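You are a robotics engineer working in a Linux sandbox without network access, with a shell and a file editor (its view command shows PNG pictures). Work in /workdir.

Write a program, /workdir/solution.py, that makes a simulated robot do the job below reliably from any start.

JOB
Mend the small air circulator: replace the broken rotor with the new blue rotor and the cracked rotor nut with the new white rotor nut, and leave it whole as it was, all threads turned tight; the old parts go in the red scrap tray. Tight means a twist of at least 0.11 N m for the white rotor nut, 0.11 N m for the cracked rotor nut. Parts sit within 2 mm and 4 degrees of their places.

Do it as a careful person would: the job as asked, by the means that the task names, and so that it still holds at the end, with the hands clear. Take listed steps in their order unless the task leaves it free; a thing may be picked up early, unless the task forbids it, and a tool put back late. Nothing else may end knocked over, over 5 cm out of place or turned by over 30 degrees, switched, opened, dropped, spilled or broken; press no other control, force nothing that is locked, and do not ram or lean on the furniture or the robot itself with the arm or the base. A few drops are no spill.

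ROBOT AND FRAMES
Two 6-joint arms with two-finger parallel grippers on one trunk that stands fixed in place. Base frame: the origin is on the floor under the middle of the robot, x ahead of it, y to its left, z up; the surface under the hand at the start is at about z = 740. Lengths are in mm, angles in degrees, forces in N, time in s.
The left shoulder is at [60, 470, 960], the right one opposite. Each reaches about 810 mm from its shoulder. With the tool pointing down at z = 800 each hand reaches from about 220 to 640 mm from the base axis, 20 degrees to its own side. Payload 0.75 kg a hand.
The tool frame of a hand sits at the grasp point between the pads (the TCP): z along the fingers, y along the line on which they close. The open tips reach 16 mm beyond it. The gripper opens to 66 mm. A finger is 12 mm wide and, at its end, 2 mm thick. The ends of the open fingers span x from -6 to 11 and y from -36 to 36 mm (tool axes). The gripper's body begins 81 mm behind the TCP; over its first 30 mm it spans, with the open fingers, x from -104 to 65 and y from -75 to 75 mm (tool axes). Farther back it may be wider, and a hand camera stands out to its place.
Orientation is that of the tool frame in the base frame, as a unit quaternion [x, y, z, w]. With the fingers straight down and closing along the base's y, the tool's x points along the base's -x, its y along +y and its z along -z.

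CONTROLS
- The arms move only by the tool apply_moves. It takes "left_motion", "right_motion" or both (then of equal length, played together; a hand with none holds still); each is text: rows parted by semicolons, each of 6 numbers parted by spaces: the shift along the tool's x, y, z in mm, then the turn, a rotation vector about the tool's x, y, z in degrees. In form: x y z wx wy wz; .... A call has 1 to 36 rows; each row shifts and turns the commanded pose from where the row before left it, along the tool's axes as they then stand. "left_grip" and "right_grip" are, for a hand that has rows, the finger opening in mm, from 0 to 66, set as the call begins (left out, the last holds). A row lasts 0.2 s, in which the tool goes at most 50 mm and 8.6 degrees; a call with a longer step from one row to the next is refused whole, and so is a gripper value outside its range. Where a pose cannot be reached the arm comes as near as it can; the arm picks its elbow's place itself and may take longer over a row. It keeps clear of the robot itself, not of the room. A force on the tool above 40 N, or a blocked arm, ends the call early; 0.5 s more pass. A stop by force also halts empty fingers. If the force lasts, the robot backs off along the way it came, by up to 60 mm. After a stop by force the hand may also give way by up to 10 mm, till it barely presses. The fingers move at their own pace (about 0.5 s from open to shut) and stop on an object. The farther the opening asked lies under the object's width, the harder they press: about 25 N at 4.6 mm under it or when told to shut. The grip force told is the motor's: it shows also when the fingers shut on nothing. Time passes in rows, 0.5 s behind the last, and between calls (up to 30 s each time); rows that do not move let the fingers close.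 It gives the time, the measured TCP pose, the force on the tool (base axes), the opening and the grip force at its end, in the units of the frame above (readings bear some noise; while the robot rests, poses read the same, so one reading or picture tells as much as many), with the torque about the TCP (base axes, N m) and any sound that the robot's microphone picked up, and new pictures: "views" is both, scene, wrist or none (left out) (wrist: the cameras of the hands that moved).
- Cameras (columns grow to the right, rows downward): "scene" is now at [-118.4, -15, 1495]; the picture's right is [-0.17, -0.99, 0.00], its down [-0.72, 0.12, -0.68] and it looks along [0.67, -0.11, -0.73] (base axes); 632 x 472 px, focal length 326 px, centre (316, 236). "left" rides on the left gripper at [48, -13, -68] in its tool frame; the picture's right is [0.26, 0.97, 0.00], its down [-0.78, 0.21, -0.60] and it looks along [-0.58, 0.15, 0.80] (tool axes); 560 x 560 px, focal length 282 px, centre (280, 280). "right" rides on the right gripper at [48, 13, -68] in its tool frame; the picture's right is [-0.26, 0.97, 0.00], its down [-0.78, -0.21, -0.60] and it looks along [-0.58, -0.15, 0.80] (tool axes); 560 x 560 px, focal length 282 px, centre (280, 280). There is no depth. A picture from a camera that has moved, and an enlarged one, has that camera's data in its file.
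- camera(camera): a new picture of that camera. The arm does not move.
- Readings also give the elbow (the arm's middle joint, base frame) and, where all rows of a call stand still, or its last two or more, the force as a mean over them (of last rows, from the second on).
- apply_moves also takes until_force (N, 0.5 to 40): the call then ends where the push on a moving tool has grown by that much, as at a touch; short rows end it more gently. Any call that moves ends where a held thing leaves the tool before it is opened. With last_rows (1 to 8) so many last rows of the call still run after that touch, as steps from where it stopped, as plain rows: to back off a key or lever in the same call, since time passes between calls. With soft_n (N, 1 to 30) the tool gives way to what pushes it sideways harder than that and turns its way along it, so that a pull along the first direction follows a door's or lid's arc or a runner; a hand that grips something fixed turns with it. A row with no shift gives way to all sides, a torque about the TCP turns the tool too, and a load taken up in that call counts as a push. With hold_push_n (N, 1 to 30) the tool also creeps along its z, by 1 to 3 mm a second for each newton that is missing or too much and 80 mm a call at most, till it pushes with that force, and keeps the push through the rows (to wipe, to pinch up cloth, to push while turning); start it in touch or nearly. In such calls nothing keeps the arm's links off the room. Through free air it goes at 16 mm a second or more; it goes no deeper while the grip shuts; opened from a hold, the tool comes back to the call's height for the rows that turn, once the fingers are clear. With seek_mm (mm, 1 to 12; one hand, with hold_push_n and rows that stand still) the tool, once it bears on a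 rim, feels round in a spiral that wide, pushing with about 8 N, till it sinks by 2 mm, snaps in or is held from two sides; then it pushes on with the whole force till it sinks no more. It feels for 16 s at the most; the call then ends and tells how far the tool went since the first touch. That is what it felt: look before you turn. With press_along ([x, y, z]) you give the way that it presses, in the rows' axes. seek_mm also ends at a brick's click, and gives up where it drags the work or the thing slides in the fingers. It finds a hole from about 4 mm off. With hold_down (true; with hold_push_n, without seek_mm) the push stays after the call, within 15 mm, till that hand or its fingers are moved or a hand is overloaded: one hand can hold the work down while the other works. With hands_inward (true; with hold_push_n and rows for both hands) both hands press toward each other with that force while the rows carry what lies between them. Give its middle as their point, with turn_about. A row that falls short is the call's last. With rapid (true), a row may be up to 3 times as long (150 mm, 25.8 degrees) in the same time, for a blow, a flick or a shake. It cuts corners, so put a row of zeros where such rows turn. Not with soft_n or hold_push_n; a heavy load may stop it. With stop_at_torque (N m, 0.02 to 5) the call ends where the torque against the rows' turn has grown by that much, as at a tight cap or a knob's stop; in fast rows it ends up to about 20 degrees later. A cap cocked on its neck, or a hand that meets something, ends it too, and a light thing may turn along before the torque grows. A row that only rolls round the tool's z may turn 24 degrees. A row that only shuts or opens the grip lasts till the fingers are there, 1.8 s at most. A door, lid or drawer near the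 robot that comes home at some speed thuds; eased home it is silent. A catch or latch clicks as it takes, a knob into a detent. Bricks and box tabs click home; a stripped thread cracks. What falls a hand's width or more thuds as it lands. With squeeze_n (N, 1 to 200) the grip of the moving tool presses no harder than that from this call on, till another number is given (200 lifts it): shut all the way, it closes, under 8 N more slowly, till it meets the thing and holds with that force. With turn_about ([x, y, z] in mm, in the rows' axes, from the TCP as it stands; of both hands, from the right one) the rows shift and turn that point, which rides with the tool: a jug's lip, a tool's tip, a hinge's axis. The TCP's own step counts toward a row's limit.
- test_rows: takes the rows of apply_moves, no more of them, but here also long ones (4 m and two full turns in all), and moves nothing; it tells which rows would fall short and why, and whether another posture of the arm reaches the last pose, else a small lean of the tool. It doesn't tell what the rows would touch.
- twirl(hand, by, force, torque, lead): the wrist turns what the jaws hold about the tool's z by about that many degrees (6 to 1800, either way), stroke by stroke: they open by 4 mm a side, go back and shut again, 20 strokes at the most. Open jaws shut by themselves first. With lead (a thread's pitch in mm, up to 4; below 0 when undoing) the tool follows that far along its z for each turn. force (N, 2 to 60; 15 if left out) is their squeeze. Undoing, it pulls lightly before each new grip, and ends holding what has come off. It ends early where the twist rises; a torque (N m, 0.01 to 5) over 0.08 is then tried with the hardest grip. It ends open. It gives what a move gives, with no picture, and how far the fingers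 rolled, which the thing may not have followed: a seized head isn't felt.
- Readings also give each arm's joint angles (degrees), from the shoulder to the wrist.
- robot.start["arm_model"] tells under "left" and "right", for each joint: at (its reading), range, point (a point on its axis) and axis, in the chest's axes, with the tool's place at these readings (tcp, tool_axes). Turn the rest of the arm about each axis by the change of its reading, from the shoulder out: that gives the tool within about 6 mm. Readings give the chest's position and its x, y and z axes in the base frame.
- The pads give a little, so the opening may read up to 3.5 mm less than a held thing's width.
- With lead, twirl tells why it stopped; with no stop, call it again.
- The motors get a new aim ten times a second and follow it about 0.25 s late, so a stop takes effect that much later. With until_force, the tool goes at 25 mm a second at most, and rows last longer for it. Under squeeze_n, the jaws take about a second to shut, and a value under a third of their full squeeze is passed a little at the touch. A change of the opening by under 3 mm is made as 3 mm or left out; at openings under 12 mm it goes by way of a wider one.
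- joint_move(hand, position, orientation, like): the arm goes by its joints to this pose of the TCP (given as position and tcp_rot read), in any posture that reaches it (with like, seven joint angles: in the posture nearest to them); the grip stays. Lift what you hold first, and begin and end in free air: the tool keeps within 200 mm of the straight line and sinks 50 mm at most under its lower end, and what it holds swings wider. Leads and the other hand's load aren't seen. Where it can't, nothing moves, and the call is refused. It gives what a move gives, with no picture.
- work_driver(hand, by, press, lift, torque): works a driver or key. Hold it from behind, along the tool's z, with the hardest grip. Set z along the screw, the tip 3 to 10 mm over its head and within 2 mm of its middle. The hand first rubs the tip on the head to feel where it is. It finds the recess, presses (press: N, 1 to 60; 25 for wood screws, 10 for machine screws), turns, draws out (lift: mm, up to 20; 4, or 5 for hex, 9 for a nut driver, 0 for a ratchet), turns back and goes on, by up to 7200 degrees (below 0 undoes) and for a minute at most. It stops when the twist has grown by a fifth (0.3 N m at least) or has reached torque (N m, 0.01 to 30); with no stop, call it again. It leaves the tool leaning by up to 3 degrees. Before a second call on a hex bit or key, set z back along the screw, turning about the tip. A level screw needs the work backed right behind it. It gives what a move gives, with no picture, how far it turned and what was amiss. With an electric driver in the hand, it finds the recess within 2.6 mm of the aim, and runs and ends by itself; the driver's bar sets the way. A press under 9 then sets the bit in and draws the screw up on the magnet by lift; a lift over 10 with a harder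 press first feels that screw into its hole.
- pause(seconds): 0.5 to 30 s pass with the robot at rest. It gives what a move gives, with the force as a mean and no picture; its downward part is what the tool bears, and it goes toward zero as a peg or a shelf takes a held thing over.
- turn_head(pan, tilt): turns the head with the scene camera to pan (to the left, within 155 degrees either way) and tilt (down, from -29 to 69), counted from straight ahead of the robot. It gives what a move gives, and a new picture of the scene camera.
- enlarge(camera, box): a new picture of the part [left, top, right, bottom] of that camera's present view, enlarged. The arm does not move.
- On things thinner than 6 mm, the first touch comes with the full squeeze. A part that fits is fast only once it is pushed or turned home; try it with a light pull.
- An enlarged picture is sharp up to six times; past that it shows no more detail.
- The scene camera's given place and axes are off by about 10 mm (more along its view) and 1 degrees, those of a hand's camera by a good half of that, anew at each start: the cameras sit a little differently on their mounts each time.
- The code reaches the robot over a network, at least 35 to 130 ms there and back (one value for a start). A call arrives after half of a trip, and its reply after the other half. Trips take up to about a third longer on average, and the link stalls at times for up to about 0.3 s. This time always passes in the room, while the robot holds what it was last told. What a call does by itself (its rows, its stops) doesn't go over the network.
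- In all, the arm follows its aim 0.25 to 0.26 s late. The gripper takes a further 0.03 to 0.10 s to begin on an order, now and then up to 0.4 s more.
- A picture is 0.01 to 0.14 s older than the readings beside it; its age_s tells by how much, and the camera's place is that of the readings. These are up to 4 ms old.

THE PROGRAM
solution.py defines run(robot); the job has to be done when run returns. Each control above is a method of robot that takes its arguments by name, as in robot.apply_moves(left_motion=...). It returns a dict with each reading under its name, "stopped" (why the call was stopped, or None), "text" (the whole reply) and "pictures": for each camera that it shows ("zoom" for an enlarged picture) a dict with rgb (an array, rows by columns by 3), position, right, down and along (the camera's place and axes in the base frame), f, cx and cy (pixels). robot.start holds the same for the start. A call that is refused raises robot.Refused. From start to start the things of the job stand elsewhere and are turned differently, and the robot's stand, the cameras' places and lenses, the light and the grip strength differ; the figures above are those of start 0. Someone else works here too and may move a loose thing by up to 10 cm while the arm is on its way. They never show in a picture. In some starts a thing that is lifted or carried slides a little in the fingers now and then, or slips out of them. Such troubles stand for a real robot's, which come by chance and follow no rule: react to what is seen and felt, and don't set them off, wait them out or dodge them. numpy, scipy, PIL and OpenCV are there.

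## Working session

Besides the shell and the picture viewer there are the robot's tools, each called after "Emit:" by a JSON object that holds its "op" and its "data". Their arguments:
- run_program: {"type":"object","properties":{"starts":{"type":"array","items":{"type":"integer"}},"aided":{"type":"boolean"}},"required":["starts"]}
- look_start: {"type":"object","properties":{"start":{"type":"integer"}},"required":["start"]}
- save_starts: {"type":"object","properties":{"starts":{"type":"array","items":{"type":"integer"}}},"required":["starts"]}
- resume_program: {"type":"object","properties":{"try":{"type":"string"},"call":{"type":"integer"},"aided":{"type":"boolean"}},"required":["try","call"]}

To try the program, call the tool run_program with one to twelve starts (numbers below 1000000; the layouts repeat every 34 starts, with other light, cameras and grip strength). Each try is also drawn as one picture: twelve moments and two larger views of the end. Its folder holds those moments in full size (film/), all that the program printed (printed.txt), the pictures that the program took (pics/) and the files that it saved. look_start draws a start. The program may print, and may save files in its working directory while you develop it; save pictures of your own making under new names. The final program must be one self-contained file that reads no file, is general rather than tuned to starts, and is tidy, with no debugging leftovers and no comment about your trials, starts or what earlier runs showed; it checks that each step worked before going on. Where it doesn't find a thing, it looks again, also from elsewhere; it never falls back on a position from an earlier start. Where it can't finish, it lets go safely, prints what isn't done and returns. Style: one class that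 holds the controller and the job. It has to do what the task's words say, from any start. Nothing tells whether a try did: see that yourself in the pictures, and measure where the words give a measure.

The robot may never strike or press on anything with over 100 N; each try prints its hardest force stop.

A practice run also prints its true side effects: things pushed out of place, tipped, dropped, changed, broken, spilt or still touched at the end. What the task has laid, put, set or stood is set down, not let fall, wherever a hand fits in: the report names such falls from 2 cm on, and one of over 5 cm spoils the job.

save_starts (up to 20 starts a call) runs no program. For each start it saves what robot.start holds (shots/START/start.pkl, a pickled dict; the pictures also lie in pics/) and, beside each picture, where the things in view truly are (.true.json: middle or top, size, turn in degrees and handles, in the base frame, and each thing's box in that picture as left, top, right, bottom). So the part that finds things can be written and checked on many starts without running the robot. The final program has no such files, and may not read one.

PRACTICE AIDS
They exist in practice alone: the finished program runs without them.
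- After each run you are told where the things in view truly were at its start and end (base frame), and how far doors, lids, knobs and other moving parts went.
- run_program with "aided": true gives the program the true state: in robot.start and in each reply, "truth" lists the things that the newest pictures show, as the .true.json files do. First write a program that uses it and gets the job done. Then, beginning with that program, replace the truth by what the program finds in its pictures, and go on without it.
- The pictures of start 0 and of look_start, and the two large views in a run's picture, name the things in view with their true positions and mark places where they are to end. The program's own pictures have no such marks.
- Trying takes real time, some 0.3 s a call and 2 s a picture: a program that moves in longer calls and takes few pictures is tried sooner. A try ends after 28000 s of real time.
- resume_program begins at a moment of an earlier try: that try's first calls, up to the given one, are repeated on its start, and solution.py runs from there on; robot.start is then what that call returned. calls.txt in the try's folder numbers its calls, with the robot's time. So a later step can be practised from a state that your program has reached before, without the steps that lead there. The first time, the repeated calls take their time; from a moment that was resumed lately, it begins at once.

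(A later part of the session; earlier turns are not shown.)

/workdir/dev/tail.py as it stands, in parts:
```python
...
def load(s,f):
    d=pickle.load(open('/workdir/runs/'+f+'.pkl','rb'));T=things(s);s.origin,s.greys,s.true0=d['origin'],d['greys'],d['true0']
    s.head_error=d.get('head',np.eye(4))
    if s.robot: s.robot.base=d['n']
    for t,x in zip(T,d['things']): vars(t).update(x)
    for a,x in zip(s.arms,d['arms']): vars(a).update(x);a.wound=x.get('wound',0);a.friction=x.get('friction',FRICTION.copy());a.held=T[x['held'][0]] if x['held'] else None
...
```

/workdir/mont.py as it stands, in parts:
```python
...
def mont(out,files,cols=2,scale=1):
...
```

Emit:
{"op": "run_program", "data": {"starts": [474,475,476,477,478,479,480,481,482,483,484,485]}}

```text
start 474: the program ran to its end; ended at 1049 s after 684 calls; force stops 0; side effects: none; picture: runs/120_start474/film.png
truly, at the start (base frame, mm): blue rotor middle [520.0, 39.0, 763.0], turned -90.0 degrees; front guard middle [470.0, -135.0, 864.0], turned -90.0 degrees; white rotor nut middle [292.0, -256.0, 758.0], turned 9.0 degrees; guard pin middle [470.0, -227.0, 854.0], turned -90.0 degrees; broken rotor middle [463.0, -138.0, 835.0], turned -90.0 degrees; cracked rotor nut middle [470.0, -135.0, 858.0], turned -90.0 degrees; red scrap tray top [450.0, 219.0, 753.0], turned -90.0 degrees; red scrap tray middle [450.0, 219.0, 760.0], turned -90.0 degrees; fan parts board middle [450.0, -70.0, 750.0], turned -90.0 degrees; small fan body middle [470.0, -135.0, 804.0], turned -90.0 degrees
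truly, at the end (base frame, mm): blue rotor middle [468.0, -139.0, 835.0], turned -129.0 degrees; front guard middle [469.0, -136.0, 864.0], turned -92.0 degrees; guard pin middle [472.0, -45.0, 854.0], turned -103.0 degrees; guard pin middle [467.0, -229.0, 854.0], turned -113.0 degrees; broken rotor middle [479.0, 207.0, 767.0], turned -35.0 degrees; cracked rotor nut middle [376.0, 215.0, 762.0], turned -26.0 degrees; red scrap tray top [450.0, 219.0, 753.0], turned -90.0 degrees; red scrap tray middle [450.0, 219.0, 760.0], turned -90.0 degrees; small fan body middle [469.0, -137.0, 804.0], turned -91.0 degrees
The air circulator is mended.

start 475: the program ran to its end; ended at 1127 s after 742 calls; force stops 0; side effects: none; picture: runs/120_start475/film.png
truly, at the start (base frame, mm): blue rotor middle [520.0, 139.0, 763.0], turned -90.0 degrees; front guard middle [470.0, -35.0, 864.0], turned -90.0 degrees; white rotor nut middle [321.0, -5.0, 758.0], turned 66.0 degrees; guard pin middle [470.0, 57.0, 854.0], turned -90.0 degrees; guard pin middle [470.0, -127.0, 854.0], turned -90.0 degrees; broken rotor middle [463.0, -38.0, 835.0], turned -90.0 degrees; cracked rotor nut middle [470.0, -35.0, 858.0], turned -90.0 degrees; red scrap tray top [450.0, 319.0, 753.0], turned -90.0 degrees; small fan body middle [470.0, -35.0, 804.0], turned -90.0 degrees; red scrap tray middle [450.0, 319.0, 760.0], turned -90.0 degrees; fan parts board middle [450.0, 30.0, 750.0], turned -90.0 degrees; small air circulator leaflet middle [747.0, 52.0, 873.0], turned -95.0 degrees
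truly, at the end (base frame, mm): blue rotor middle [463.0, -42.0, 835.0], turned -132.0 degrees; front guard middle [465.0, -39.0, 864.0], turned -89.0 degrees; guard pin middle [463.0, 53.0, 854.0], turned -101.0 degrees; guard pin middle [466.0, -131.0, 854.0], turned -99.0 degrees; broken rotor middle [467.0, 309.0, 767.0], turned -74.0 degrees; cracked rotor nut middle [370.0, 316.0, 762.0], turned 11.0 degrees; red scrap tray top [450.0, 319.0, 753.0], turned -90.0 degrees; red scrap tray middle [450.0, 319.0, 760.0], turned -90.0 degrees
While screwing the white nut on tight: the white rotor nut isn't where it was seen.
The air circulator is mended.

start 476: the program ran to its end; ended at 1010 s after 646 calls; force stops 0; side effects: none; picture: runs/120_start476/film.png
truly, at the start (base frame, mm): blue rotor middle [520.0, -61.0, 763.0], turned -90.0 degrees; front guard middle [470.0, -235.0, 864.0], turned -90.0 degrees; white rotor nut middle [326.0, -233.0, 758.0], turned 18.0 degrees; guard pin middle [470.0, -143.0, 854.0], turned -90.0 degrees; guard pin middle [470.0, -327.0, 854.0], turned -90.0 degrees; broken rotor middle [463.0, -238.0, 835.0], turned -90.0 degrees; cracked rotor nut middle [470.0, -235.0, 858.0], turned -90.0 degrees; red scrap tray top [450.0, 119.0, 753.0], turned -90.0 degrees; small fan body middle [470.0, -235.0, 804.0], turned -90.0 degrees; red scrap tray middle [450.0, 119.0, 760.0], turned -90.0 degrees; fan parts board middle [450.0, -170.0, 750.0], turned -90.0 degrees
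truly, at the end (base frame, mm): blue rotor middle [467.0, -241.0, 835.0], turned -104.0 degrees; front guard middle [468.0, -237.0, 864.0], turned -93.0 degrees; guard pin middle [472.0, -145.0, 854.0], turned -91.0 degrees; guard pin middle [462.0, -329.0, 854.0], turned -104.0 degrees; broken rotor middle [476.0, 108.0, 767.0], turned -37.0 degrees; cracked rotor nut middle [370.0, 117.0, 762.0], turned -37.0 degrees; red scrap tray top [450.0, 119.0, 753.0], turned -90.0 degrees; small fan body middle [467.0, -237.0, 804.0], turned -93.0 degrees; fan parts board middle [450.0, -170.0, 750.0], turned -90.0 degrees; red scrap tray middle [450.0, 119.0, 760.0], turned -90.0 degrees
The air circulator is mended.

start 477: the program ran to its end; ended at 1041 s after 681 calls; force stops 0; side effects: none; picture: runs/120_start477/film.png
truly, at the start (base frame, mm): blue rotor middle [470.0, 89.0, 763.0], turned -90.0 degrees; front guard middle [420.0, -85.0, 864.0], turned -90.0 degrees; white rotor nut middle [379.0, -235.0, 758.0], turned -95.0 degrees; guard pin middle [420.0, 7.0, 854.0], turned -90.0 degrees; guard pin middle [420.0, -177.0, 854.0], turned -90.0 degrees; broken rotor middle [413.0, -88.0, 835.0], turned -90.0 degrees; red scrap tray top [400.0, 269.0, 753.0], turned -90.0 degrees; red scrap tray middle [400.0, 269.0, 760.0], turned -90.0 degrees; small fan body middle [420.0, -85.0, 804.0], turned -90.0 degrees; fan parts board middle [400.0, -20.0, 750.0], turned -90.0 degrees; small air circulator leaflet middle [699.0, -115.0, 873.0], turned -93.0 degrees
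truly, at the end (base frame, mm): blue rotor middle [417.0, -88.0, 835.0], turned -135.0 degrees; front guard middle [419.0, -84.0, 864.0], turned -90.0 degrees; white rotor nut middle [419.0, -85.0, 858.0], turned -148.0 degrees; guard pin middle [418.0, 7.0, 854.0], turned -101.0 degrees; guard pin middle [419.0, -177.0, 854.0], turned -101.0 degrees; broken rotor middle [428.0, 263.0, 767.0], turned -89.0 degrees; cracked rotor nut middle [326.0, 264.0, 762.0], turned -5.0 degrees; red scrap tray top [400.0, 269.0, 753.0], turned -90.0 degrees; red scrap tray middle [400.0, 269.0, 760.0], turned -90.0 degrees; small fan body middle [419.0, -85.0, 804.0], turned -90.0 degrees
While screwing the white nut on tight: there is no room for the hand at the white rotor nut.
The air circulator is mended.

start 478: the program ran to its end; ended at 1074 s after 680 calls; force stops 0; side effects: none; picture: runs/120_start478/film.png
truly, at the start (base frame, mm): blue rotor middle [520.0, -11.0, 763.0], turned -90.0 degrees; front guard middle [470.0, -185.0, 864.0], turned -90.0 degrees; white rotor nut middle [290.0, -371.0, 758.0], turned 149.0 degrees; guard pin middle [470.0, -93.0, 854.0], turned -90.0 degrees; guard pin middle [470.0, -277.0, 854.0], turned -90.0 degrees; broken rotor middle [463.0, -188.0, 835.0], turned -90.0 degrees; cracked rotor nut middle [470.0, -185.0, 858.0], turned -90.0 degrees; red scrap tray top [450.0, 169.0, 753.0], turned -90.0 degrees; fan parts board middle [450.0, -120.0, 750.0], turned -90.0 degrees; red scrap tray middle [450.0, 169.0, 760.0], turned -90.0 degrees; small fan body middle [470.0, -185.0, 804.0], turned -90.0 degrees; small air circulator leaflet middle [743.0, -48.0, 873.0], turned -94.0 degrees
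truly, at the end (base frame, mm): blue rotor middle [467.0, -188.0, 835.0], turned -129.0 degrees; front guard middle [469.0, -185.0, 864.0], turned -92.0 degrees; white rotor nut middle [469.0, -186.0, 858.0], turned 146.0 degrees; guard pin middle [472.0, -94.0, 854.0], turned -78.0 degrees; guard pin middle [467.0, -278.0, 854.0], turned -82.0 degrees; broken rotor middle [475.0, 157.0, 767.0], turned -38.0 degrees; cracked rotor nut middle [374.0, 167.0, 762.0], turned -32.0 degrees; red scrap tray top [450.0, 169.0, 753.0], turned -90.0 degrees; small fan body middle [469.0, -186.0, 804.0], turned -92.0 degrees; red scrap tray middle [450.0, 169.0, 760.0], turned -90.0 degrees; fan parts board middle [450.0, -120.0, 750.0], turned -90.0 degrees
The air circulator is mended.

start 479: the program ran to its end; ended at 1371 s after 822 calls; force stops 0; side effects: none; picture: runs/120_start479/film.png
truly, at the start (base frame, mm): blue rotor middle [470.0, -11.0, 763.0], turned -90.0 degrees; front guard middle [420.0, -185.0, 864.0], turned -90.0 degrees; white rotor nut middle [393.0, -373.0, 758.0], turned -152.0 degrees; guard pin middle [420.0, -93.0, 854.0], turned -90.0 degrees; guard pin middle [420.0, -277.0, 854.0], turned -90.0 degrees; broken rotor middle [413.0, -188.0, 835.0], turned -90.0 degrees; cracked rotor nut middle [420.0, -185.0, 858.0], turned -90.0 degrees; red scrap tray top [400.0, 169.0, 753.0], turned -90.0 degrees; red scrap tray middle [400.0, 169.0, 760.0], turned -90.0 degrees; fan parts board middle [400.0, -120.0, 750.0], turned -90.0 degrees; small fan body middle [420.0, -185.0, 804.0], turned -90.0 degrees
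truly, at the end (base frame, mm): blue rotor middle [419.0, -190.0, 835.0], turned -104.0 degrees; front guard middle [419.0, -187.0, 864.0], turned -92.0 degrees; guard pin middle [422.0, -95.0, 854.0], turned -92.0 degrees; guard pin middle [417.0, -278.0, 854.0], turned 35.0 degrees; broken rotor middle [426.0, 157.0, 767.0], turned -35.0 degrees; cracked rotor nut middle [325.0, 165.0, 762.0], turned -28.0 degrees; red scrap tray top [400.0, 169.0, 753.0], turned -90.0 degrees; small fan body middle [419.0, -186.0, 804.0], turned -92.0 degrees; red scrap tray middle [400.0, 169.0, 760.0], turned -90.0 degrees; fan parts board middle [400.0, -120.0, 750.0], turned -90.0 degrees
While fitting the guard: the guard slipped out of the fingers.
The air circulator is mended.

start 480: the program ran to its end; ended at 1251 s after 754 calls; force stops 0; side effects: none; picture: runs/120_start480/film.png
truly, at the start (base frame, mm): blue rotor middle [570.0, -61.0, 763.0], turned -90.0 degrees; front guard middle [520.0, -235.0, 864.0], turned -90.0 degrees; white rotor nut middle [428.0, -437.0, 758.0], turned -89.0 degrees; guard pin middle [520.0, -143.0, 854.0], turned -90.0 degrees; guard pin middle [520.0, -327.0, 854.0], turned -90.0 degrees; broken rotor middle [513.0, -238.0, 835.0], turned -90.0 degrees; cracked rotor nut middle [520.0, -235.0, 858.0], turned -90.0 degrees; red scrap tray top [500.0, 119.0, 753.0], turned -90.0 degrees; red scrap tray middle [500.0, 119.0, 760.0], turned -90.0 degrees; fan parts board middle [500.0, -170.0, 750.0], turned -90.0 degrees; small fan body middle [520.0, -235.0, 804.0], turned -90.0 degrees
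truly, at the end (base frame, mm): blue rotor middle [517.0, -238.0, 835.0], turned -117.0 degrees; front guard middle [519.0, -235.0, 864.0], turned -90.0 degrees; white rotor nut middle [519.0, -235.0, 858.0], turned -47.0 degrees; guard pin middle [519.0, -143.0, 854.0], turned -83.0 degrees; guard pin middle [518.0, -327.0, 854.0], turned -79.0 degrees; broken rotor middle [524.0, 110.0, 767.0], turned -40.0 degrees; cracked rotor nut middle [421.0, 117.0, 765.0], turned 50.0 degrees; red scrap tray top [501.0, 119.0, 753.0], turned -90.0 degrees; small fan body middle [519.0, -235.0, 804.0], turned -90.0 degrees; fan parts board middle [500.0, -170.0, 750.0], turned -90.0 degrees
While putting the cracked rotor nut in the tray: the cracked rotor nut slipped out of the fingers.
While putting the cracked rotor nut in the tray: the left arm was stopped on its way.
The air circulator is mended.

start 481: the program ran to its end; ended at 1141 s after 708 calls; force stops 0; side effects: none; picture: runs/120_start481/film.png
truly, at the start (base frame, mm): blue rotor middle [520.0, 39.0, 763.0], turned -90.0 degrees; front guard middle [470.0, -135.0, 864.0], turned -90.0 degrees; white rotor nut middle [303.0, -200.0, 758.0], turned 144.0 degrees; guard pin middle [470.0, -43.0, 854.0], turned -90.0 degrees; guard pin middle [470.0, -227.0, 854.0], turned -90.0 degrees; broken rotor middle [463.0, -138.0, 835.0], turned -90.0 degrees; cracked rotor nut middle [470.0, -135.0, 858.0], turned -90.0 degrees; red scrap tray top [450.0, 219.0, 753.0], turned -90.0 degrees; red scrap tray middle [450.0, 219.0, 760.0], turned -90.0 degrees; fan parts board middle [450.0, -70.0, 750.0], turned -90.0 degrees; small fan body middle [470.0, -135.0, 804.0], turned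 -90.0 degrees
truly, at the end (base frame, mm): blue rotor middle [465.0, -139.0, 835.0], turned -134.0 degrees; front guard middle [468.0, -136.0, 864.0], turned -92.0 degrees; white rotor nut middle [468.0, -137.0, 858.0], turned 104.0 degrees; guard pin middle [471.0, -45.0, 854.0], turned -97.0 degrees; guard pin middle [464.0, -229.0, 854.0], turned -104.0 degrees; broken rotor middle [475.0, 210.0, 767.0], turned -35.0 degrees; cracked rotor nut middle [378.0, 215.0, 762.0], turned -14.0 degrees; red scrap tray top [450.0, 219.0, 753.0], turned -90.0 degrees; red scrap tray middle [450.0, 219.0, 760.0], turned -90.0 degrees; small fan body middle [468.0, -137.0, 804.0], turned -92.0 degrees
While putting the cracked rotor nut in the tray: the cracked rotor nut isn't where it was seen.
The air circulator is mended.

start 482: the program ran to its end; ended at 1039 s after 654 calls; force stops 0; side effects: none; picture: runs/120_start482/film.png
truly, at the start (base frame, mm): blue rotor middle [470.0, 89.0, 763.0], turned -90.0 degrees; front guard middle [420.0, -85.0, 864.0], turned -90.0 degrees; white rotor nut middle [457.0, -262.0, 758.0], turned -146.0 degrees; guard pin middle [420.0, 7.0, 854.0], turned -90.0 degrees; guard pin middle [420.0, -177.0, 854.0], turned -90.0 degrees; broken rotor middle [413.0, -88.0, 835.0], turned -90.0 degrees; cracked rotor nut middle [420.0, -85.0, 858.0], turned -90.0 degrees; red scrap tray top [400.0, 269.0, 753.0], turned -90.0 degrees; red scrap tray middle [400.0, 269.0, 760.0], turned -90.0 degrees; fan parts board middle [400.0, -20.0, 750.0], turned -90.0 degrees; small fan body middle [420.0, -85.0, 804.0], turned -90.0 degrees
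truly, at the end (base frame, mm): blue rotor middle [419.0, -88.0, 835.0], turned -104.0 degrees; front guard middle [420.0, -85.0, 864.0], turned -90.0 degrees; white rotor nut middle [420.0, -85.0, 858.0], turned -64.0 degrees; guard pin middle [420.0, 7.0, 854.0], turned -80.0 degrees; guard pin middle [419.0, -177.0, 854.0], turned -99.0 degrees; broken rotor middle [425.0, 261.0, 767.0], turned -95.0 degrees; cracked rotor nut middle [326.0, 265.0, 762.0], turned -2.0 degrees; red scrap tray top [400.0, 269.0, 753.0], turned -90.0 degrees; red scrap tray middle [400.0, 269.0, 760.0], turned -90.0 degrees
The air circulator is mended.

start 483: the program ran to its end; ended at 1055 s after 673 calls; force stops 0; side effects: none; picture: runs/120_start483/film.png
truly, at the start (base frame, mm): blue rotor middle [520.0, 139.0, 763.0], turned -90.0 degrees; front guard middle [470.0, -35.0, 864.0], turned -90.0 degrees; white rotor nut middle [310.0, -227.0, 758.0], turned 81.0 degrees; guard pin middle [470.0, -127.0, 854.0], turned -90.0 degrees; broken rotor middle [463.0, -38.0, 835.0], turned -90.0 degrees; red scrap tray top [450.0, 319.0, 753.0], turned -90.0 degrees; small fan body middle [470.0, -35.0, 804.0], turned -90.0 degrees; fan parts board middle [450.0, 30.0, 750.0], turned -90.0 degrees; small air circulator leaflet middle [767.0, -83.0, 873.0], turned -81.0 degrees
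truly, at the end (base frame, mm): blue rotor middle [461.0, -46.0, 835.0], turned -98.0 degrees; front guard middle [462.0, -42.0, 864.0], turned -88.0 degrees; guard pin middle [459.0, 50.0, 854.0], turned -77.0 degrees; guard pin middle [465.0, -134.0, 854.0], turned -98.0 degrees; broken rotor middle [471.0, 305.0, 767.0], turned -74.0 degrees; cracked rotor nut middle [375.0, 312.0, 762.0], turned 168.0 degrees; red scrap tray top [450.0, 318.0, 753.0], turned -90.0 degrees; red scrap tray middle [450.0, 318.0, 760.0], turned -90.0 degrees
The air circulator is mended.

start 484: the program ran to its end; ended at 1066 s after 690 calls; force stops 0; side effects: none; picture: runs/120_start484/film.png
truly, at the start (base frame, mm): blue rotor middle [520.0, 39.0, 763.0], turned -90.0 degrees; front guard middle [470.0, -135.0, 864.0], turned -90.0 degrees; white rotor nut middle [382.0, 6.0, 758.0], turned 24.0 degrees; guard pin middle [470.0, -43.0, 854.0], turned -90.0 degrees; guard pin middle [470.0, -227.0, 854.0], turned -90.0 degrees; broken rotor middle [463.0, -138.0, 835.0], turned -90.0 degrees; cracked rotor nut middle [470.0, -135.0, 858.0], turned -90.0 degrees; red scrap tray top [450.0, 219.0, 753.0], turned -90.0 degrees; small fan body middle [470.0, -135.0, 804.0], turned -90.0 degrees; red scrap tray middle [450.0, 219.0, 760.0], turned -90.0 degrees; fan parts board middle [450.0, -70.0, 750.0], turned -90.0 degrees
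truly, at the end (base frame, mm): blue rotor middle [465.0, -141.0, 835.0], turned -133.0 degrees; front guard middle [468.0, -139.0, 864.0], turned -92.0 degrees; white rotor nut middle [468.0, -139.0, 858.0], turned -28.0 degrees; guard pin middle [470.0, -47.0, 854.0], turned -108.0 degrees; guard pin middle [465.0, -231.0, 854.0], turned -81.0 degrees; broken rotor middle [480.0, 209.0, 767.0], turned 7.0 degrees; cracked rotor nut middle [374.0, 215.0, 762.0], turned -26.0 degrees; red scrap tray top [450.0, 219.0, 753.0], turned -90.0 degrees; red scrap tray middle [450.0, 219.0, 760.0], turned -90.0 degrees; small fan body middle [468.0, -139.0, 804.0], turned -92.0 degrees
The air circulator is mended.

start 485: the program ran to its end; ended at 1040 s after 654 calls; force stops 0; side effects: none; picture: runs/120_start485/film.png
truly, at the start (base frame, mm): blue rotor middle [470.0, -11.0, 763.0], turned -90.0 degrees; front guard middle [420.0, -185.0, 864.0], turned -90.0 degrees; white rotor nut middle [427.0, -346.0, 758.0], turned 66.0 degrees; guard pin middle [420.0, -277.0, 854.0], turned -90.0 degrees; broken rotor middle [413.0, -188.0, 835.0], turned -90.0 degrees; cracked rotor nut middle [420.0, -185.0, 858.0], turned -90.0 degrees; red scrap tray top [400.0, 169.0, 753.0], turned -90.0 degrees; fan parts board middle [400.0, -120.0, 750.0], turned -90.0 degrees; red scrap tray middle [400.0, 169.0, 760.0], turned -90.0 degrees; small fan body middle [420.0, -185.0, 804.0], turned -90.0 degrees; small air circulator leaflet middle [708.0, -196.0, 873.0], turned -97.0 degrees
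truly, at the end (base frame, mm): blue rotor middle [419.0, -190.0, 835.0], turned -101.0 degrees; front guard middle [420.0, -187.0, 864.0], turned -92.0 degrees; guard pin middle [423.0, -94.0, 854.0], turned -81.0 degrees; guard pin middle [417.0, -278.0, 854.0], turned -103.0 degrees; broken rotor middle [427.0, 159.0, 767.0], turned -36.0 degrees; cracked rotor nut middle [326.0, 165.0, 762.0], turned -26.0 degrees; red scrap tray top [400.0, 169.0, 753.0], turned -90.0 degrees; small fan body middle [420.0, -186.0, 804.0], turned -92.0 degrees; red scrap tray middle [400.0, 169.0, 760.0], turned -90.0 degrees; fan parts board middle [400.0, -120.0, 750.0], turned -90.0 degrees
The air circulator is mended.
```

```bash
cd /workdir && ls runs/120_start474 && ls runs/120_start474/pics | wc -l && ls runs/120_start474/pics | tail -60 | tr '\n' ' '; echo; tail -5 runs/120_start474/calls.txt | cut -c1-200; cat mont.py; ls dev
```

```text
calls.txt
film
film.png
pics
printed.txt
solution.py
192
498_right.json 498_right.png 502_right.json 502_right.png 503_zoom.json 503_zoom.png 514_right.json 514_right.png 522_right.json 522_right.png 533_right.json 533_right.png 544_right.json 544_right.png 558_right.json 558_right.png 570_right.json 570_right.png 578_right.json 578_right.png 611_right.json 611_right.png 623_right.json 623_right.png 624_zoom.json 624_zoom.png 628_right.json 628_right.png 632_right.json 632_right.png 636_right.json 636_right.png 649_right.json 649_right.png 651_right.json 651_right.png 671_right.json 671_right.png 676_right.json 676_right.png 678_right.json 678_right.png 690_right.json 690_right.png 691_right.json 691_right.png 692_zoom.json 692_zoom.png 693_zoom.json 693_zoom.png 698_zoom.json 698_zoom.png 716_zoom.json 716_zoom.png 735_right.json 735_right.png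 736_right.json 736_right.png 739_zoom.json 739_zoom.png 
680 1043.3 s camera
681 1043.5 s camera
682 1044.6 s joint_move
683 1049.0 s apply_moves
684 1049.0 s enlarge
import sys
from PIL import Image, ImageDraw
def mont(out,files,cols=2,scale=1):
    ims=[Image.open(f).convert('RGB') for f in files]
    ims=[i.resize((int(i.width*scale),int(i.height*scale)),Image.LANCZOS) for i in ims]
    w=max(i.width for i in ims);h=max(i.height for i in ims)
    W=Image.new('RGB',(w*cols,h*((len(ims)+cols-1)//cols)))
    for k,i in enumerate(ims):
        ImageDraw.Draw(i).text((3,3),files[k].replace('runs/','').replace('/pics',''),fill=(0,255,0))
        W.paste(i,(w*(k%cols),h*(k//cols)))
    W.save(out)
if __name__=='__main__':
    mont('/workdir/pics/m.png',sys.argv[3:],int(sys.argv[1]),float(sys.argv[2]))
a1.py
a2.py
a3.py
a4.py
a5.py
a6.py
a7.py
ba.pkl
ba.py
ba2.pkl
ba2.py
base.py
core0.py
d1.py
d2.py
d3.py
d4.py
d5.py
d6.py
d7.py
d8.py
drift.py
e1.py
e2.py
e3.py
e4.py
e5.py
e6.py
fan0.pkl
fan0.py
fing.pkl
fing.py
fing2.pkl
g1.py
geo.py
he.pkl
jl.py
kin.py
lag.py
lags.npy
lagstat.py
lay.py
locstat.py
logger.py
off.py
p1.py
p2.py
p3.py
p4.py
p5.py
p6.py
p7.py
pinrel.py
pinset.pkl
rep.py
res.py
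s1.py
s1A.py
s1B.py
slidestat.py
stops.py
sub.py
t.py
t_cal.py
t_cal2.py
t_cal3.py
t_cal4.py
t_drag.py
t_el.py
t_f.py
t_grain.py
t_grain2.py
t_grey.py
t_head.py
t_hide.py
t_hub.py
t_jit.py
t_lag.py
t_lag2.py
t_land.py
t_land2.py
t_mid.py
t_nutcol.py
t_p4.py
t_pin.py
t_pin2.py
t_pin3.py
t_plan.py
t_pp.py
t_reach.py
t_rim.py
t_room.py
t_search.py
t_survey.py
t_thread.py
t_tint.py
t_wall.py
t_x.py
tail.py
tau.py
tl.py
vis0.py
w1.py
w2.py
w3.py
w4.py
w5.py
wr.npy
wr.py
x1.py
x2.py
x3.py
x4.py
x5.py
x6.py
x7.py
x8.py
y1.py
y2.py
y3.py
z1.py
```

```bash
cd /workdir && cat > nutpics.py <<'E'
import sys,glob,re
from mont import mont
files=[]
for d in sys.argv[1:]:
    calls=[l.split() for l in open('runs/%s/calls.txt'%d) if l[0].isdigit()]
    z=sorted(glob.glob('runs/%s/pics/*_zoom.png'%d))
    r=sorted(glob.glob('runs/%s/pics/*_right.png'%d))
    import json,numpy as np
    pick=None
    for f in z:
        j=json.load(open(f[:-4]+'.json'))
        p=j.get('position')
        if p[2]<1200 and j['f']>1000: pick=(pick or [])+[(f,round(j['f']))]
    print(d,[(f.split('/')[-1][:3],k) for f,k in pick[-7:]])
E
python3 nutpics.py 120_start474 120_start475 120_start476 120_start479 120_start483 120_start485
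```

```text
Traceback (most recent call last):
  File "/workdir/nutpics.py", line 14, in <module>
    print(d,[(f.split('/')[-1][:3],k) for f,k in pick[-7:]])
                                                 ~~~~^^^^^
TypeError: 'NoneType' object is not subscriptable
```

```bash
cd /workdir && cat runs/120_start474/pics/624_zoom.json; echo; python3 mont.py 4 0.5 runs/120_start474/pics/{503,624,692,693,698,716,739}_zoom.png
```

```text
{"position": [433.9, -125.0, 979.0], "right": [0.3171, 0.9484, 0.0052], "down": [0.7832, -0.265, 0.5623], "along": [0.5347, -0.1742, -0.8269], "f": 563.0, "cx": 278.0, "cy": 464.0, "age_s": 0.102}
```

View /workdir/pics/m.png

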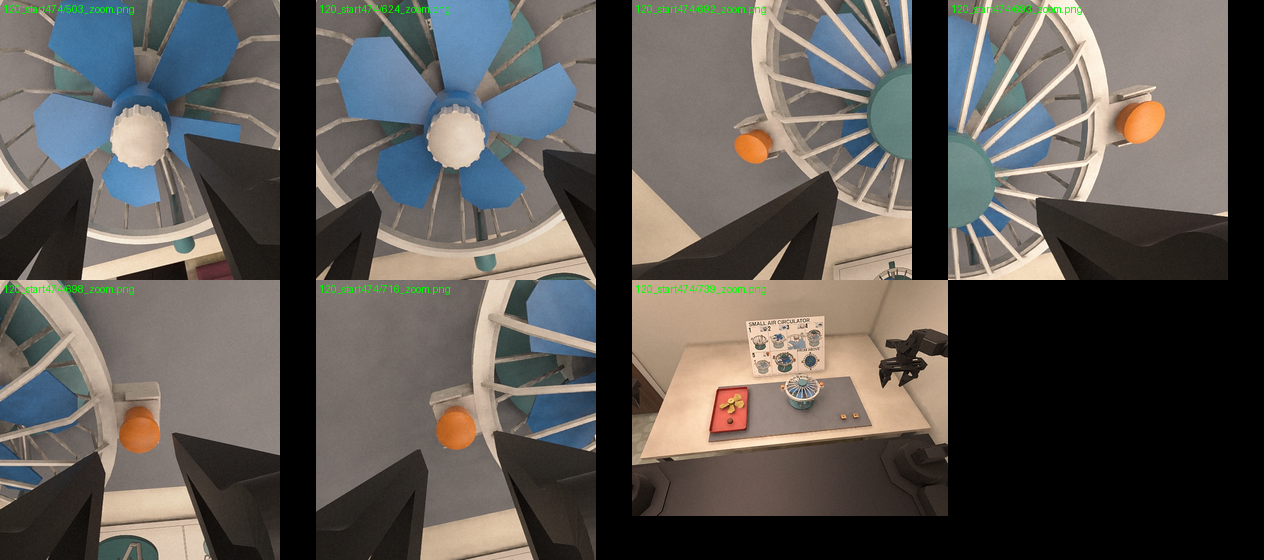

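```bash
cd /workdir && cat > nutpics.py <<'E'
import sys,glob,numpy as np
from PIL import Image
from mont import mont
files=[]
for d in sys.argv[1:]:
    for f in sorted(glob.glob('runs/%s/pics/*_zoom.png'%d),key=lambda f:int(f.split('/')[-1].split('_')[0]))[::-1]:
        a=np.asarray(Image.open(f).convert('RGB')).astype(float)
        if a.shape[0]!=a.shape[1]: continue
        blue=((a[...,2]-a[...,0])>35).mean(); orange=((a[...,0]>1.9*a[...,2])&(a[...,0]>130)).mean()
        if blue>0.13 and orange<0.002: files.append(f);break
mont('pics/m.png',files,min(6,len(files)),0.42)
E
python3 nutpics.py 120_start474 120_start475 120_start476 120_start479 120_start483 120_start485
```

```text
(no output)
```

View /workdir/pics/m.png

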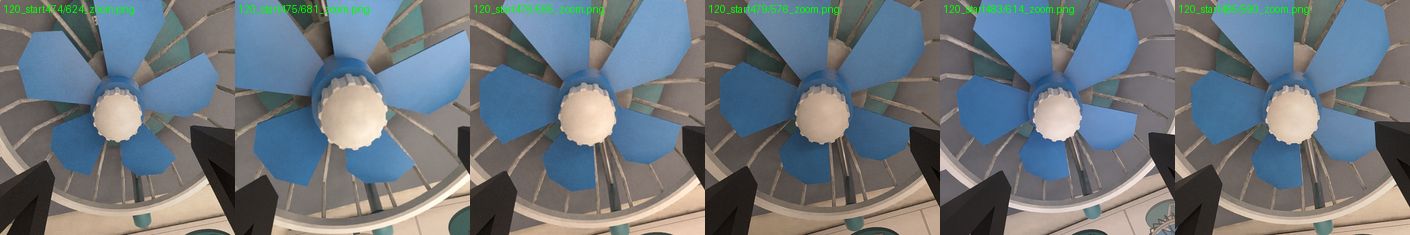

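Emit:
{"op": "run_program", "data": {"starts": [487,489,491,493,496,498,500,502,504,505,506,507]}}

```text
start 487: the program ran to its end; ended at 1006 s after 632 calls; force stops 0; side effects: none; picture: runs/121_start487/film.png
truly, at the start (base frame, mm): blue rotor middle [371.0, 56.0, 763.0], turned 97.0 degrees; front guard middle [420.0, -135.0, 864.0], turned -90.0 degrees; white rotor nut middle [273.0, -216.0, 758.0], turned -54.0 degrees; guard pin middle [420.0, -43.0, 854.0], turned -90.0 degrees; guard pin middle [420.0, -227.0, 854.0], turned -90.0 degrees; broken rotor middle [413.0, -138.0, 835.0], turned -90.0 degrees; red scrap tray top [400.0, 219.0, 753.0], turned -90.0 degrees; red scrap tray middle [400.0, 219.0, 760.0], turned -90.0 degrees; small fan body middle [420.0, -135.0, 804.0], turned -90.0 degrees; fan parts board middle [400.0, -70.0, 750.0], turned -90.0 degrees; small air circulator leaflet middle [714.0, -107.0, 873.0], turned -92.0 degrees
truly, at the end (base frame, mm): blue rotor middle [419.0, -134.0, 835.0], turned 97.0 degrees; front guard middle [419.0, -137.0, 864.0], turned -89.0 degrees; white rotor nut middle [419.0, -137.0, 858.0], turned 162.0 degrees; guard pin middle [418.0, -45.0, 854.0], turned -31.0 degrees; guard pin middle [421.0, -229.0, 854.0], turned -100.0 degrees; broken rotor middle [426.0, 205.0, 767.0], turned -40.0 degrees; cracked rotor nut middle [325.0, 214.0, 762.0], turned -23.0 degrees; red scrap tray top [400.0, 219.0, 753.0], turned -90.0 degrees; red scrap tray middle [400.0, 219.0, 760.0], turned -90.0 degrees; small fan body middle [419.0, -137.0, 804.0], turned -89.0 degrees
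The air circulator is mended.

start 489: the program ran to its end; ended at 1137 s after 715 calls; force stops 0; side effects: none; picture: runs/121_start489/film.png
truly, at the start (base frame, mm): blue rotor middle [470.0, 89.0, 763.0], turned -90.0 degrees; front guard middle [420.0, -85.0, 864.0], turned -90.0 degrees; white rotor nut middle [326.0, -254.0, 758.0], turned 68.0 degrees; guard pin middle [420.0, 7.0, 854.0], turned -90.0 degrees; guard pin middle [420.0, -177.0, 854.0], turned -90.0 degrees; broken rotor middle [413.0, -88.0, 835.0], turned -90.0 degrees; red scrap tray top [400.0, 269.0, 753.0], turned -90.0 degrees; small fan body middle [420.0, -85.0, 804.0], turned -90.0 degrees; fan parts board middle [400.0, -20.0, 750.0], turned -90.0 degrees; red scrap tray middle [400.0, 269.0, 760.0], turned -90.0 degrees
truly, at the end (base frame, mm): blue rotor middle [420.0, -89.0, 835.0], turned -98.0 degrees; front guard middle [421.0, -85.0, 864.0], turned -88.0 degrees; white rotor nut middle [420.0, -85.0, 858.0], turned 112.0 degrees; guard pin middle [418.0, 7.0, 854.0], turned -108.0 degrees; guard pin middle [423.0, -177.0, 854.0], turned -120.0 degrees; broken rotor middle [420.0, 264.0, 767.0], turned -97.0 degrees; cracked rotor nut middle [322.0, 265.0, 762.0], turned -3.0 degrees; red scrap tray top [400.0, 269.0, 753.0], turned -90.0 degrees; red scrap tray middle [400.0, 269.0, 760.0], turned -90.0 degrees; small fan body middle [420.0, -85.0, 804.0], turned -88.0 degrees
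While fitting the guard: the guard slipped out of the fingers.
The air circulator is mended.

start 491: the program ran to its end; ended at 998 s after 651 calls; force stops 0; side effects: none; picture: runs/121_start491/film.png
truly, at the start (base frame, mm): blue rotor middle [470.0, 89.0, 763.0], turned -90.0 degrees; front guard middle [420.0, -85.0, 864.0], turned -90.0 degrees; white rotor nut middle [459.0, -268.0, 758.0], turned 150.0 degrees; guard pin middle [420.0, -177.0, 854.0], turned -90.0 degrees; broken rotor middle [413.0, -88.0, 835.0], turned -90.0 degrees; cracked rotor nut middle [420.0, -85.0, 858.0], turned -90.0 degrees; red scrap tray top [400.0, 269.0, 753.0], turned -90.0 degrees; fan parts board middle [400.0, -20.0, 750.0], turned -90.0 degrees; small fan body middle [420.0, -85.0, 804.0], turned -90.0 degrees; red scrap tray middle [400.0, 269.0, 760.0], turned -90.0 degrees; small air circulator leaflet middle [732.0, -69.0, 873.0], turned -93.0 degrees
truly, at the end (base frame, mm): blue rotor middle [420.0, -88.0, 835.0], turned -100.0 degrees; front guard middle [420.0, -84.0, 864.0], turned -90.0 degrees; white rotor nut middle [420.0, -85.0, 858.0], turned 169.0 degrees; guard pin middle [420.0, 7.0, 854.0], turned -104.0 degrees; guard pin middle [419.0, -177.0, 854.0], turned -79.0 degrees; broken rotor middle [421.0, 262.0, 767.0], turned -92.0 degrees; cracked rotor nut middle [327.0, 264.0, 762.0], turned -4.0 degrees; red scrap tray top [400.0, 269.0, 753.0], turned -90.0 degrees; red scrap tray middle [400.0, 269.0, 760.0], turned -90.0 degrees; small fan body middle [420.0, -85.0, 804.0], turned -90.0 degrees
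The air circulator is mended.

start 493: the program ran to its end; ended at 1101 s after 701 calls; force stops 0; side effects: none; picture: runs/121_start493/film.png
truly, at the start (base frame, mm): blue rotor middle [570.0, -11.0, 763.0], turned -90.0 degrees; front guard middle [520.0, -185.0, 864.0], turned -90.0 degrees; white rotor nut middle [387.0, -115.0, 758.0], turned 53.0 degrees; guard pin middle [520.0, -93.0, 854.0], turned -90.0 degrees; guard pin middle [520.0, -277.0, 854.0], turned -90.0 degrees; broken rotor middle [513.0, -188.0, 835.0], turned -90.0 degrees; cracked rotor nut middle [520.0, -185.0, 858.0], turned -90.0 degrees; red scrap tray top [500.0, 169.0, 753.0], turned -90.0 degrees; red scrap tray middle [500.0, 169.0, 760.0], turned -90.0 degrees; fan parts board middle [500.0, -120.0, 750.0], turned -90.0 degrees; small fan body middle [520.0, -185.0, 804.0], turned -90.0 degrees
truly, at the end (base frame, mm): blue rotor middle [516.0, -189.0, 835.0], turned -151.0 degrees; front guard middle [519.0, -187.0, 864.0], turned -91.0 degrees; white rotor nut middle [519.0, -187.0, 858.0], turned 97.0 degrees; guard pin middle [520.0, -95.0, 854.0], turned -96.0 degrees; guard pin middle [517.0, -279.0, 854.0], turned -87.0 degrees; broken rotor middle [524.0, 158.0, 767.0], turned -41.0 degrees; cracked rotor nut middle [424.0, 164.0, 762.0], turned -35.0 degrees; red scrap tray top [500.0, 169.0, 753.0], turned -90.0 degrees; small fan body middle [519.0, -187.0, 804.0], turned -91.0 degrees; fan parts board middle [500.0, -120.0, 750.0], turned -90.0 degrees
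The air circulator is mended.

start 496: the program ran to its end; ended at 1092 s after 687 calls; force stops 0; side effects: none; picture: runs/121_start496/film.png
truly, at the start (base frame, mm): blue rotor middle [499.0, 98.0, 763.0], turned -90.0 degrees; front guard middle [470.0, -85.0, 864.0], turned -90.0 degrees; white rotor nut middle [335.0, -107.0, 758.0], turned -148.0 degrees; guard pin middle [470.0, 7.0, 854.0], turned -90.0 degrees; guard pin middle [470.0, -177.0, 854.0], turned -90.0 degrees; broken rotor middle [463.0, -88.0, 835.0], turned -90.0 degrees; cracked rotor nut middle [470.0, -85.0, 858.0], turned -90.0 degrees; red scrap tray top [450.0, 269.0, 753.0], turned -90.0 degrees; small fan body middle [470.0, -85.0, 804.0], turned -90.0 degrees; red scrap tray middle [450.0, 269.0, 760.0], turned -90.0 degrees; fan parts board middle [450.0, -20.0, 750.0], turned -90.0 degrees
truly, at the end (base frame, mm): blue rotor middle [467.0, -89.0, 835.0], turned -110.0 degrees; front guard middle [467.0, -85.0, 864.0], turned -84.0 degrees; white rotor nut middle [467.0, -86.0, 858.0], turned -134.0 degrees; guard pin middle [458.0, 6.0, 854.0], turned -99.0 degrees; guard pin middle [477.0, -177.0, 854.0], turned -95.0 degrees; broken rotor middle [471.0, 262.0, 767.0], turned -108.0 degrees; cracked rotor nut middle [376.0, 265.0, 762.0], turned -6.0 degrees; red scrap tray top [450.0, 269.0, 753.0], turned -90.0 degrees; red scrap tray middle [450.0, 269.0, 760.0], turned -90.0 degrees; small fan body middle [467.0, -86.0, 804.0], turned -84.0 degrees
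The air circulator is mended.

start 498: the program ran to its end; ended at 1112 s after 671 calls; force stops 0; side effects: none; picture: runs/121_start498/film.png
truly, at the start (base frame, mm): blue rotor middle [570.0, -11.0, 763.0], turned -90.0 degrees; front guard middle [520.0, -185.0, 864.0], turned -90.0 degrees; white rotor nut middle [405.0, -328.0, 758.0], turned -147.0 degrees; guard pin middle [520.0, -277.0, 854.0], turned -90.0 degrees; broken rotor middle [513.0, -188.0, 835.0], turned -90.0 degrees; cracked rotor nut middle [520.0, -185.0, 858.0], turned -90.0 degrees; red scrap tray top [500.0, 169.0, 753.0], turned -90.0 degrees; red scrap tray middle [500.0, 169.0, 760.0], turned -90.0 degrees; fan parts board middle [500.0, -120.0, 750.0], turned -90.0 degrees; small fan body middle [520.0, -185.0, 804.0], turned -90.0 degrees
truly, at the end (base frame, mm): blue rotor middle [517.0, -188.0, 835.0], turned -145.0 degrees; front guard middle [519.0, -185.0, 864.0], turned -90.0 degrees; white rotor nut middle [519.0, -186.0, 858.0], turned 147.0 degrees; guard pin middle [520.0, -94.0, 854.0], turned -92.0 degrees; guard pin middle [519.0, -278.0, 854.0], turned -87.0 degrees; broken rotor middle [523.0, 158.0, 767.0], turned -40.0 degrees; cracked rotor nut middle [427.0, 166.0, 762.0], turned -37.0 degrees; red scrap tray top [500.0, 169.0, 753.0], turned -90.0 degrees; small fan body middle [519.0, -186.0, 804.0], turned -90.0 degrees; red scrap tray middle [500.0, 169.0, 760.0], turned -90.0 degrees; fan parts board middle [500.0, -120.0, 750.0], turned -90.0 degrees
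The air circulator is mended.

start 500: the program ran to its end; ended at 1030 s after 669 calls; force stops 0; side effects: none; picture: runs/121_start500/film.png
truly, at the start (base frame, mm): blue rotor middle [520.0, -11.0, 763.0], turned -90.0 degrees; front guard middle [470.0, -185.0, 864.0], turned -90.0 degrees; white rotor nut middle [440.0, -368.0, 758.0], turned 33.0 degrees; guard pin middle [470.0, -93.0, 854.0], turned -90.0 degrees; guard pin middle [470.0, -277.0, 854.0], turned -90.0 degrees; broken rotor middle [463.0, -188.0, 835.0], turned -90.0 degrees; cracked rotor nut middle [470.0, -185.0, 858.0], turned -90.0 degrees; red scrap tray top [450.0, 169.0, 753.0], turned -90.0 degrees; small fan body middle [470.0, -185.0, 804.0], turned -90.0 degrees; fan parts board middle [450.0, -120.0, 750.0], turned -90.0 degrees; red scrap tray middle [450.0, 169.0, 760.0], turned -90.0 degrees
truly, at the end (base frame, mm): blue rotor middle [467.0, -190.0, 835.0], turned -101.0 degrees; front guard middle [467.0, -187.0, 864.0], turned -90.0 degrees; white rotor nut middle [467.0, -187.0, 858.0], turned 69.0 degrees; guard pin middle [468.0, -95.0, 854.0], turned -124.0 degrees; guard pin middle [466.0, -279.0, 854.0], turned -125.0 degrees; broken rotor middle [473.0, 160.0, 767.0], turned -38.0 degrees; cracked rotor nut middle [375.0, 164.0, 762.0], turned -32.0 degrees; red scrap tray top [450.0, 169.0, 753.0], turned -90.0 degrees; red scrap tray middle [450.0, 169.0, 760.0], turned -90.0 degrees; small fan body middle [467.0, -187.0, 804.0], turned -90.0 degrees
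While screwing the white nut on tight: the white rotor nut isn't where it was seen.
The air circulator is mended.

start 502: the program ran to its end; ended at 1094 s after 677 calls; force stops 0; side effects: none; picture: runs/121_start502/film.png
truly, at the start (base frame, mm): blue rotor middle [520.0, 139.0, 763.0], turned -90.0 degrees; front guard middle [470.0, -35.0, 864.0], turned -90.0 degrees; white rotor nut middle [490.0, -213.0, 758.0], turned -116.0 degrees; guard pin middle [470.0, 57.0, 854.0], turned -90.0 degrees; guard pin middle [470.0, -127.0, 854.0], turned -90.0 degrees; broken rotor middle [463.0, -38.0, 835.0], turned -90.0 degrees; cracked rotor nut middle [470.0, -35.0, 858.0], turned -90.0 degrees; red scrap tray top [450.0, 319.0, 753.0], turned -90.0 degrees; fan parts board middle [450.0, 30.0, 750.0], turned -90.0 degrees; small fan body middle [470.0, -35.0, 804.0], turned -90.0 degrees; red scrap tray middle [450.0, 319.0, 760.0], turned -90.0 degrees
truly, at the end (base frame, mm): blue rotor middle [462.0, -50.0, 835.0], turned -134.0 degrees; front guard middle [465.0, -46.0, 864.0], turned -93.0 degrees; white rotor nut middle [464.0, -47.0, 858.0], turned -117.0 degrees; guard pin middle [470.0, 45.0, 854.0], turned -127.0 degrees; guard pin middle [459.0, -139.0, 854.0], turned -104.0 degrees; broken rotor middle [472.0, 307.0, 767.0], turned -74.0 degrees; cracked rotor nut middle [376.0, 313.0, 762.0], turned 167.0 degrees; red scrap tray top [450.0, 318.0, 753.0], turned -90.0 degrees; red scrap tray middle [450.0, 318.0, 760.0], turned -90.0 degrees
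The air circulator is mended.

start 504: the program ran to its end; ended at 1144 s after 719 calls; force stops 0; side effects: none; picture: runs/121_start504/film.png
truly, at the start (base frame, mm): blue rotor middle [520.0, 89.0, 763.0], turned -90.0 degrees; front guard middle [470.0, -85.0, 864.0], turned -90.0 degrees; white rotor nut middle [483.0, -222.0, 758.0], turned -46.0 degrees; guard pin middle [470.0, -177.0, 854.0], turned -90.0 degrees; broken rotor middle [463.0, -88.0, 835.0], turned -90.0 degrees; cracked rotor nut middle [470.0, -85.0, 858.0], turned -90.0 degrees; red scrap tray top [450.0, 269.0, 753.0], turned -90.0 degrees; fan parts board middle [450.0, -20.0, 750.0], turned -90.0 degrees; small fan body middle [470.0, -85.0, 804.0], turned -90.0 degrees; red scrap tray middle [450.0, 269.0, 760.0], turned -90.0 degrees
truly, at the end (base frame, mm): blue rotor middle [467.0, -84.0, 835.0], turned 120.0 degrees; front guard middle [469.0, -86.0, 864.0], turned -91.0 degrees; white rotor nut middle [469.0, -86.0, 858.0], turned -68.0 degrees; guard pin middle [470.0, 6.0, 854.0], turned -107.0 degrees; guard pin middle [468.0, -178.0, 854.0], turned -85.0 degrees; broken rotor middle [468.0, 265.0, 767.0], turned -108.0 degrees; cracked rotor nut middle [373.0, 264.0, 762.0], turned -7.0 degrees; red scrap tray top [450.0, 269.0, 753.0], turned -90.0 degrees; red scrap tray middle [450.0, 269.0, 760.0], turned -90.0 degrees
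While screwing the white nut on tight: there is no room for the hand at the white rotor nut.
The air circulator is mended.

start 505: the program ran to its end; ended at 1048 s after 662 calls; force stops 0; side effects: none; picture: runs/121_start505/film.png
truly, at the start (base frame, mm): blue rotor middle [470.0, 89.0, 763.0], turned -90.0 degrees; front guard middle [420.0, -85.0, 864.0], turned -90.0 degrees; white rotor nut middle [388.0, -264.0, 758.0], turned 84.0 degrees; guard pin middle [420.0, 7.0, 854.0], turned -90.0 degrees; guard pin middle [420.0, -177.0, 854.0], turned -90.0 degrees; broken rotor middle [413.0, -88.0, 835.0], turned -90.0 degrees; cracked rotor nut middle [420.0, -85.0, 858.0], turned -90.0 degrees; red scrap tray top [400.0, 269.0, 753.0], turned -90.0 degrees; fan parts board middle [400.0, -20.0, 750.0], turned -90.0 degrees; small fan body middle [420.0, -85.0, 804.0], turned -90.0 degrees; red scrap tray middle [400.0, 269.0, 760.0], turned -90.0 degrees; small air circulator leaflet middle [702.0, -22.0, 873.0], turned -86.0 degrees
truly, at the end (base frame, mm): blue rotor middle [421.0, -86.0, 835.0], turned 11.0 degrees; front guard middle [418.0, -86.0, 864.0], turned -90.0 degrees; white rotor nut middle [418.0, -86.0, 858.0], turned 114.0 degrees; guard pin middle [419.0, 6.0, 854.0], turned -94.0 degrees; guard pin middle [418.0, -178.0, 854.0], turned -102.0 degrees; broken rotor middle [420.0, 262.0, 767.0], turned -93.0 degrees; cracked rotor nut middle [326.0, 265.0, 762.0], turned -3.0 degrees; red scrap tray top [400.0, 269.0, 753.0], turned -90.0 degrees; red scrap tray middle [400.0, 269.0, 760.0], turned -90.0 degrees; small fan body middle [418.0, -86.0, 804.0], turned -90.0 degrees
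While fitting the blue rotor: the blue rotor isn't where it was seen.
The air circulator is mended.

start 506: the program ran to its end; ended at 1131 s after 742 calls; force stops 0; side effects: none; picture: runs/121_start506/film.png
truly, at the start (base frame, mm): blue rotor middle [568.0, -2.0, 763.0], turned -4.0 degrees; front guard middle [570.0, -185.0, 864.0], turned -90.0 degrees; white rotor nut middle [586.0, -320.0, 758.0], turned 122.0 degrees; guard pin middle [570.0, -93.0, 854.0], turned -90.0 degrees; guard pin middle [570.0, -277.0, 854.0], turned -90.0 degrees; broken rotor middle [563.0, -188.0, 835.0], turned -90.0 degrees; cracked rotor nut middle [570.0, -185.0, 858.0], turned -90.0 degrees; red scrap tray top [550.0, 169.0, 753.0], turned -90.0 degrees; red scrap tray middle [550.0, 169.0, 760.0], turned -90.0 degrees; small fan body middle [570.0, -185.0, 804.0], turned -90.0 degrees
truly, at the end (base frame, mm): blue rotor middle [569.0, -191.0, 835.0], turned -50.0 degrees; front guard middle [567.0, -188.0, 864.0], turned -89.0 degrees; white rotor nut middle [567.0, -188.0, 858.0], turned 75.0 degrees; guard pin middle [565.0, -96.0, 854.0], turned -147.0 degrees; guard pin middle [568.0, -280.0, 854.0], turned -79.0 degrees; broken rotor middle [575.0, 156.0, 767.0], turned -36.0 degrees; cracked rotor nut middle [473.0, 162.0, 762.0], turned -85.0 degrees; red scrap tray top [550.0, 169.0, 753.0], turned -90.0 degrees; red scrap tray middle [550.0, 169.0, 760.0], turned -90.0 degrees; small fan body middle [567.0, -188.0, 804.0], turned -89.0 degrees
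The air circulator is mended.

start 507: the program ran to its end; ended at 1428 s after 948 calls; force stops 0; side effects: none; picture: runs/121_start507/film.png
truly, at the start (base frame, mm): blue rotor middle [485.0, 50.0, 763.0], turned 99.0 degrees; front guard middle [520.0, -135.0, 864.0], turned -90.0 degrees; white rotor nut middle [366.0, -328.0, 758.0], turned -154.0 degrees; guard pin middle [520.0, -43.0, 854.0], turned -90.0 degrees; guard pin middle [520.0, -227.0, 854.0], turned -90.0 degrees; broken rotor middle [513.0, -138.0, 835.0], turned -90.0 degrees; red scrap tray top [500.0, 219.0, 753.0], turned -90.0 degrees; fan parts board middle [500.0, -70.0, 750.0], turned -90.0 degrees; small fan body middle [520.0, -135.0, 804.0], turned -90.0 degrees; red scrap tray middle [500.0, 219.0, 760.0], turned -90.0 degrees
truly, at the end (base frame, mm): blue rotor middle [521.0, -132.0, 835.0], turned 67.0 degrees; front guard middle [520.0, -136.0, 864.0], turned -89.0 degrees; white rotor nut middle [520.0, -135.0, 858.0], turned -155.0 degrees; guard pin middle [518.0, -43.0, 854.0], turned 168.0 degrees; guard pin middle [522.0, -227.0, 854.0], turned -78.0 degrees; broken rotor middle [524.0, 211.0, 767.0], turned -40.0 degrees; cracked rotor nut middle [422.0, 216.0, 762.0], turned -25.0 degrees; red scrap tray top [500.0, 219.0, 753.0], turned -90.0 degrees; red scrap tray middle [500.0, 219.0, 760.0], turned -90.0 degrees; small fan body middle [520.0, -135.0, 804.0], turned -89.0 degrees
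While fitting the guard: a guard pin has toppled in its lug.
The air circulator is mended.
```

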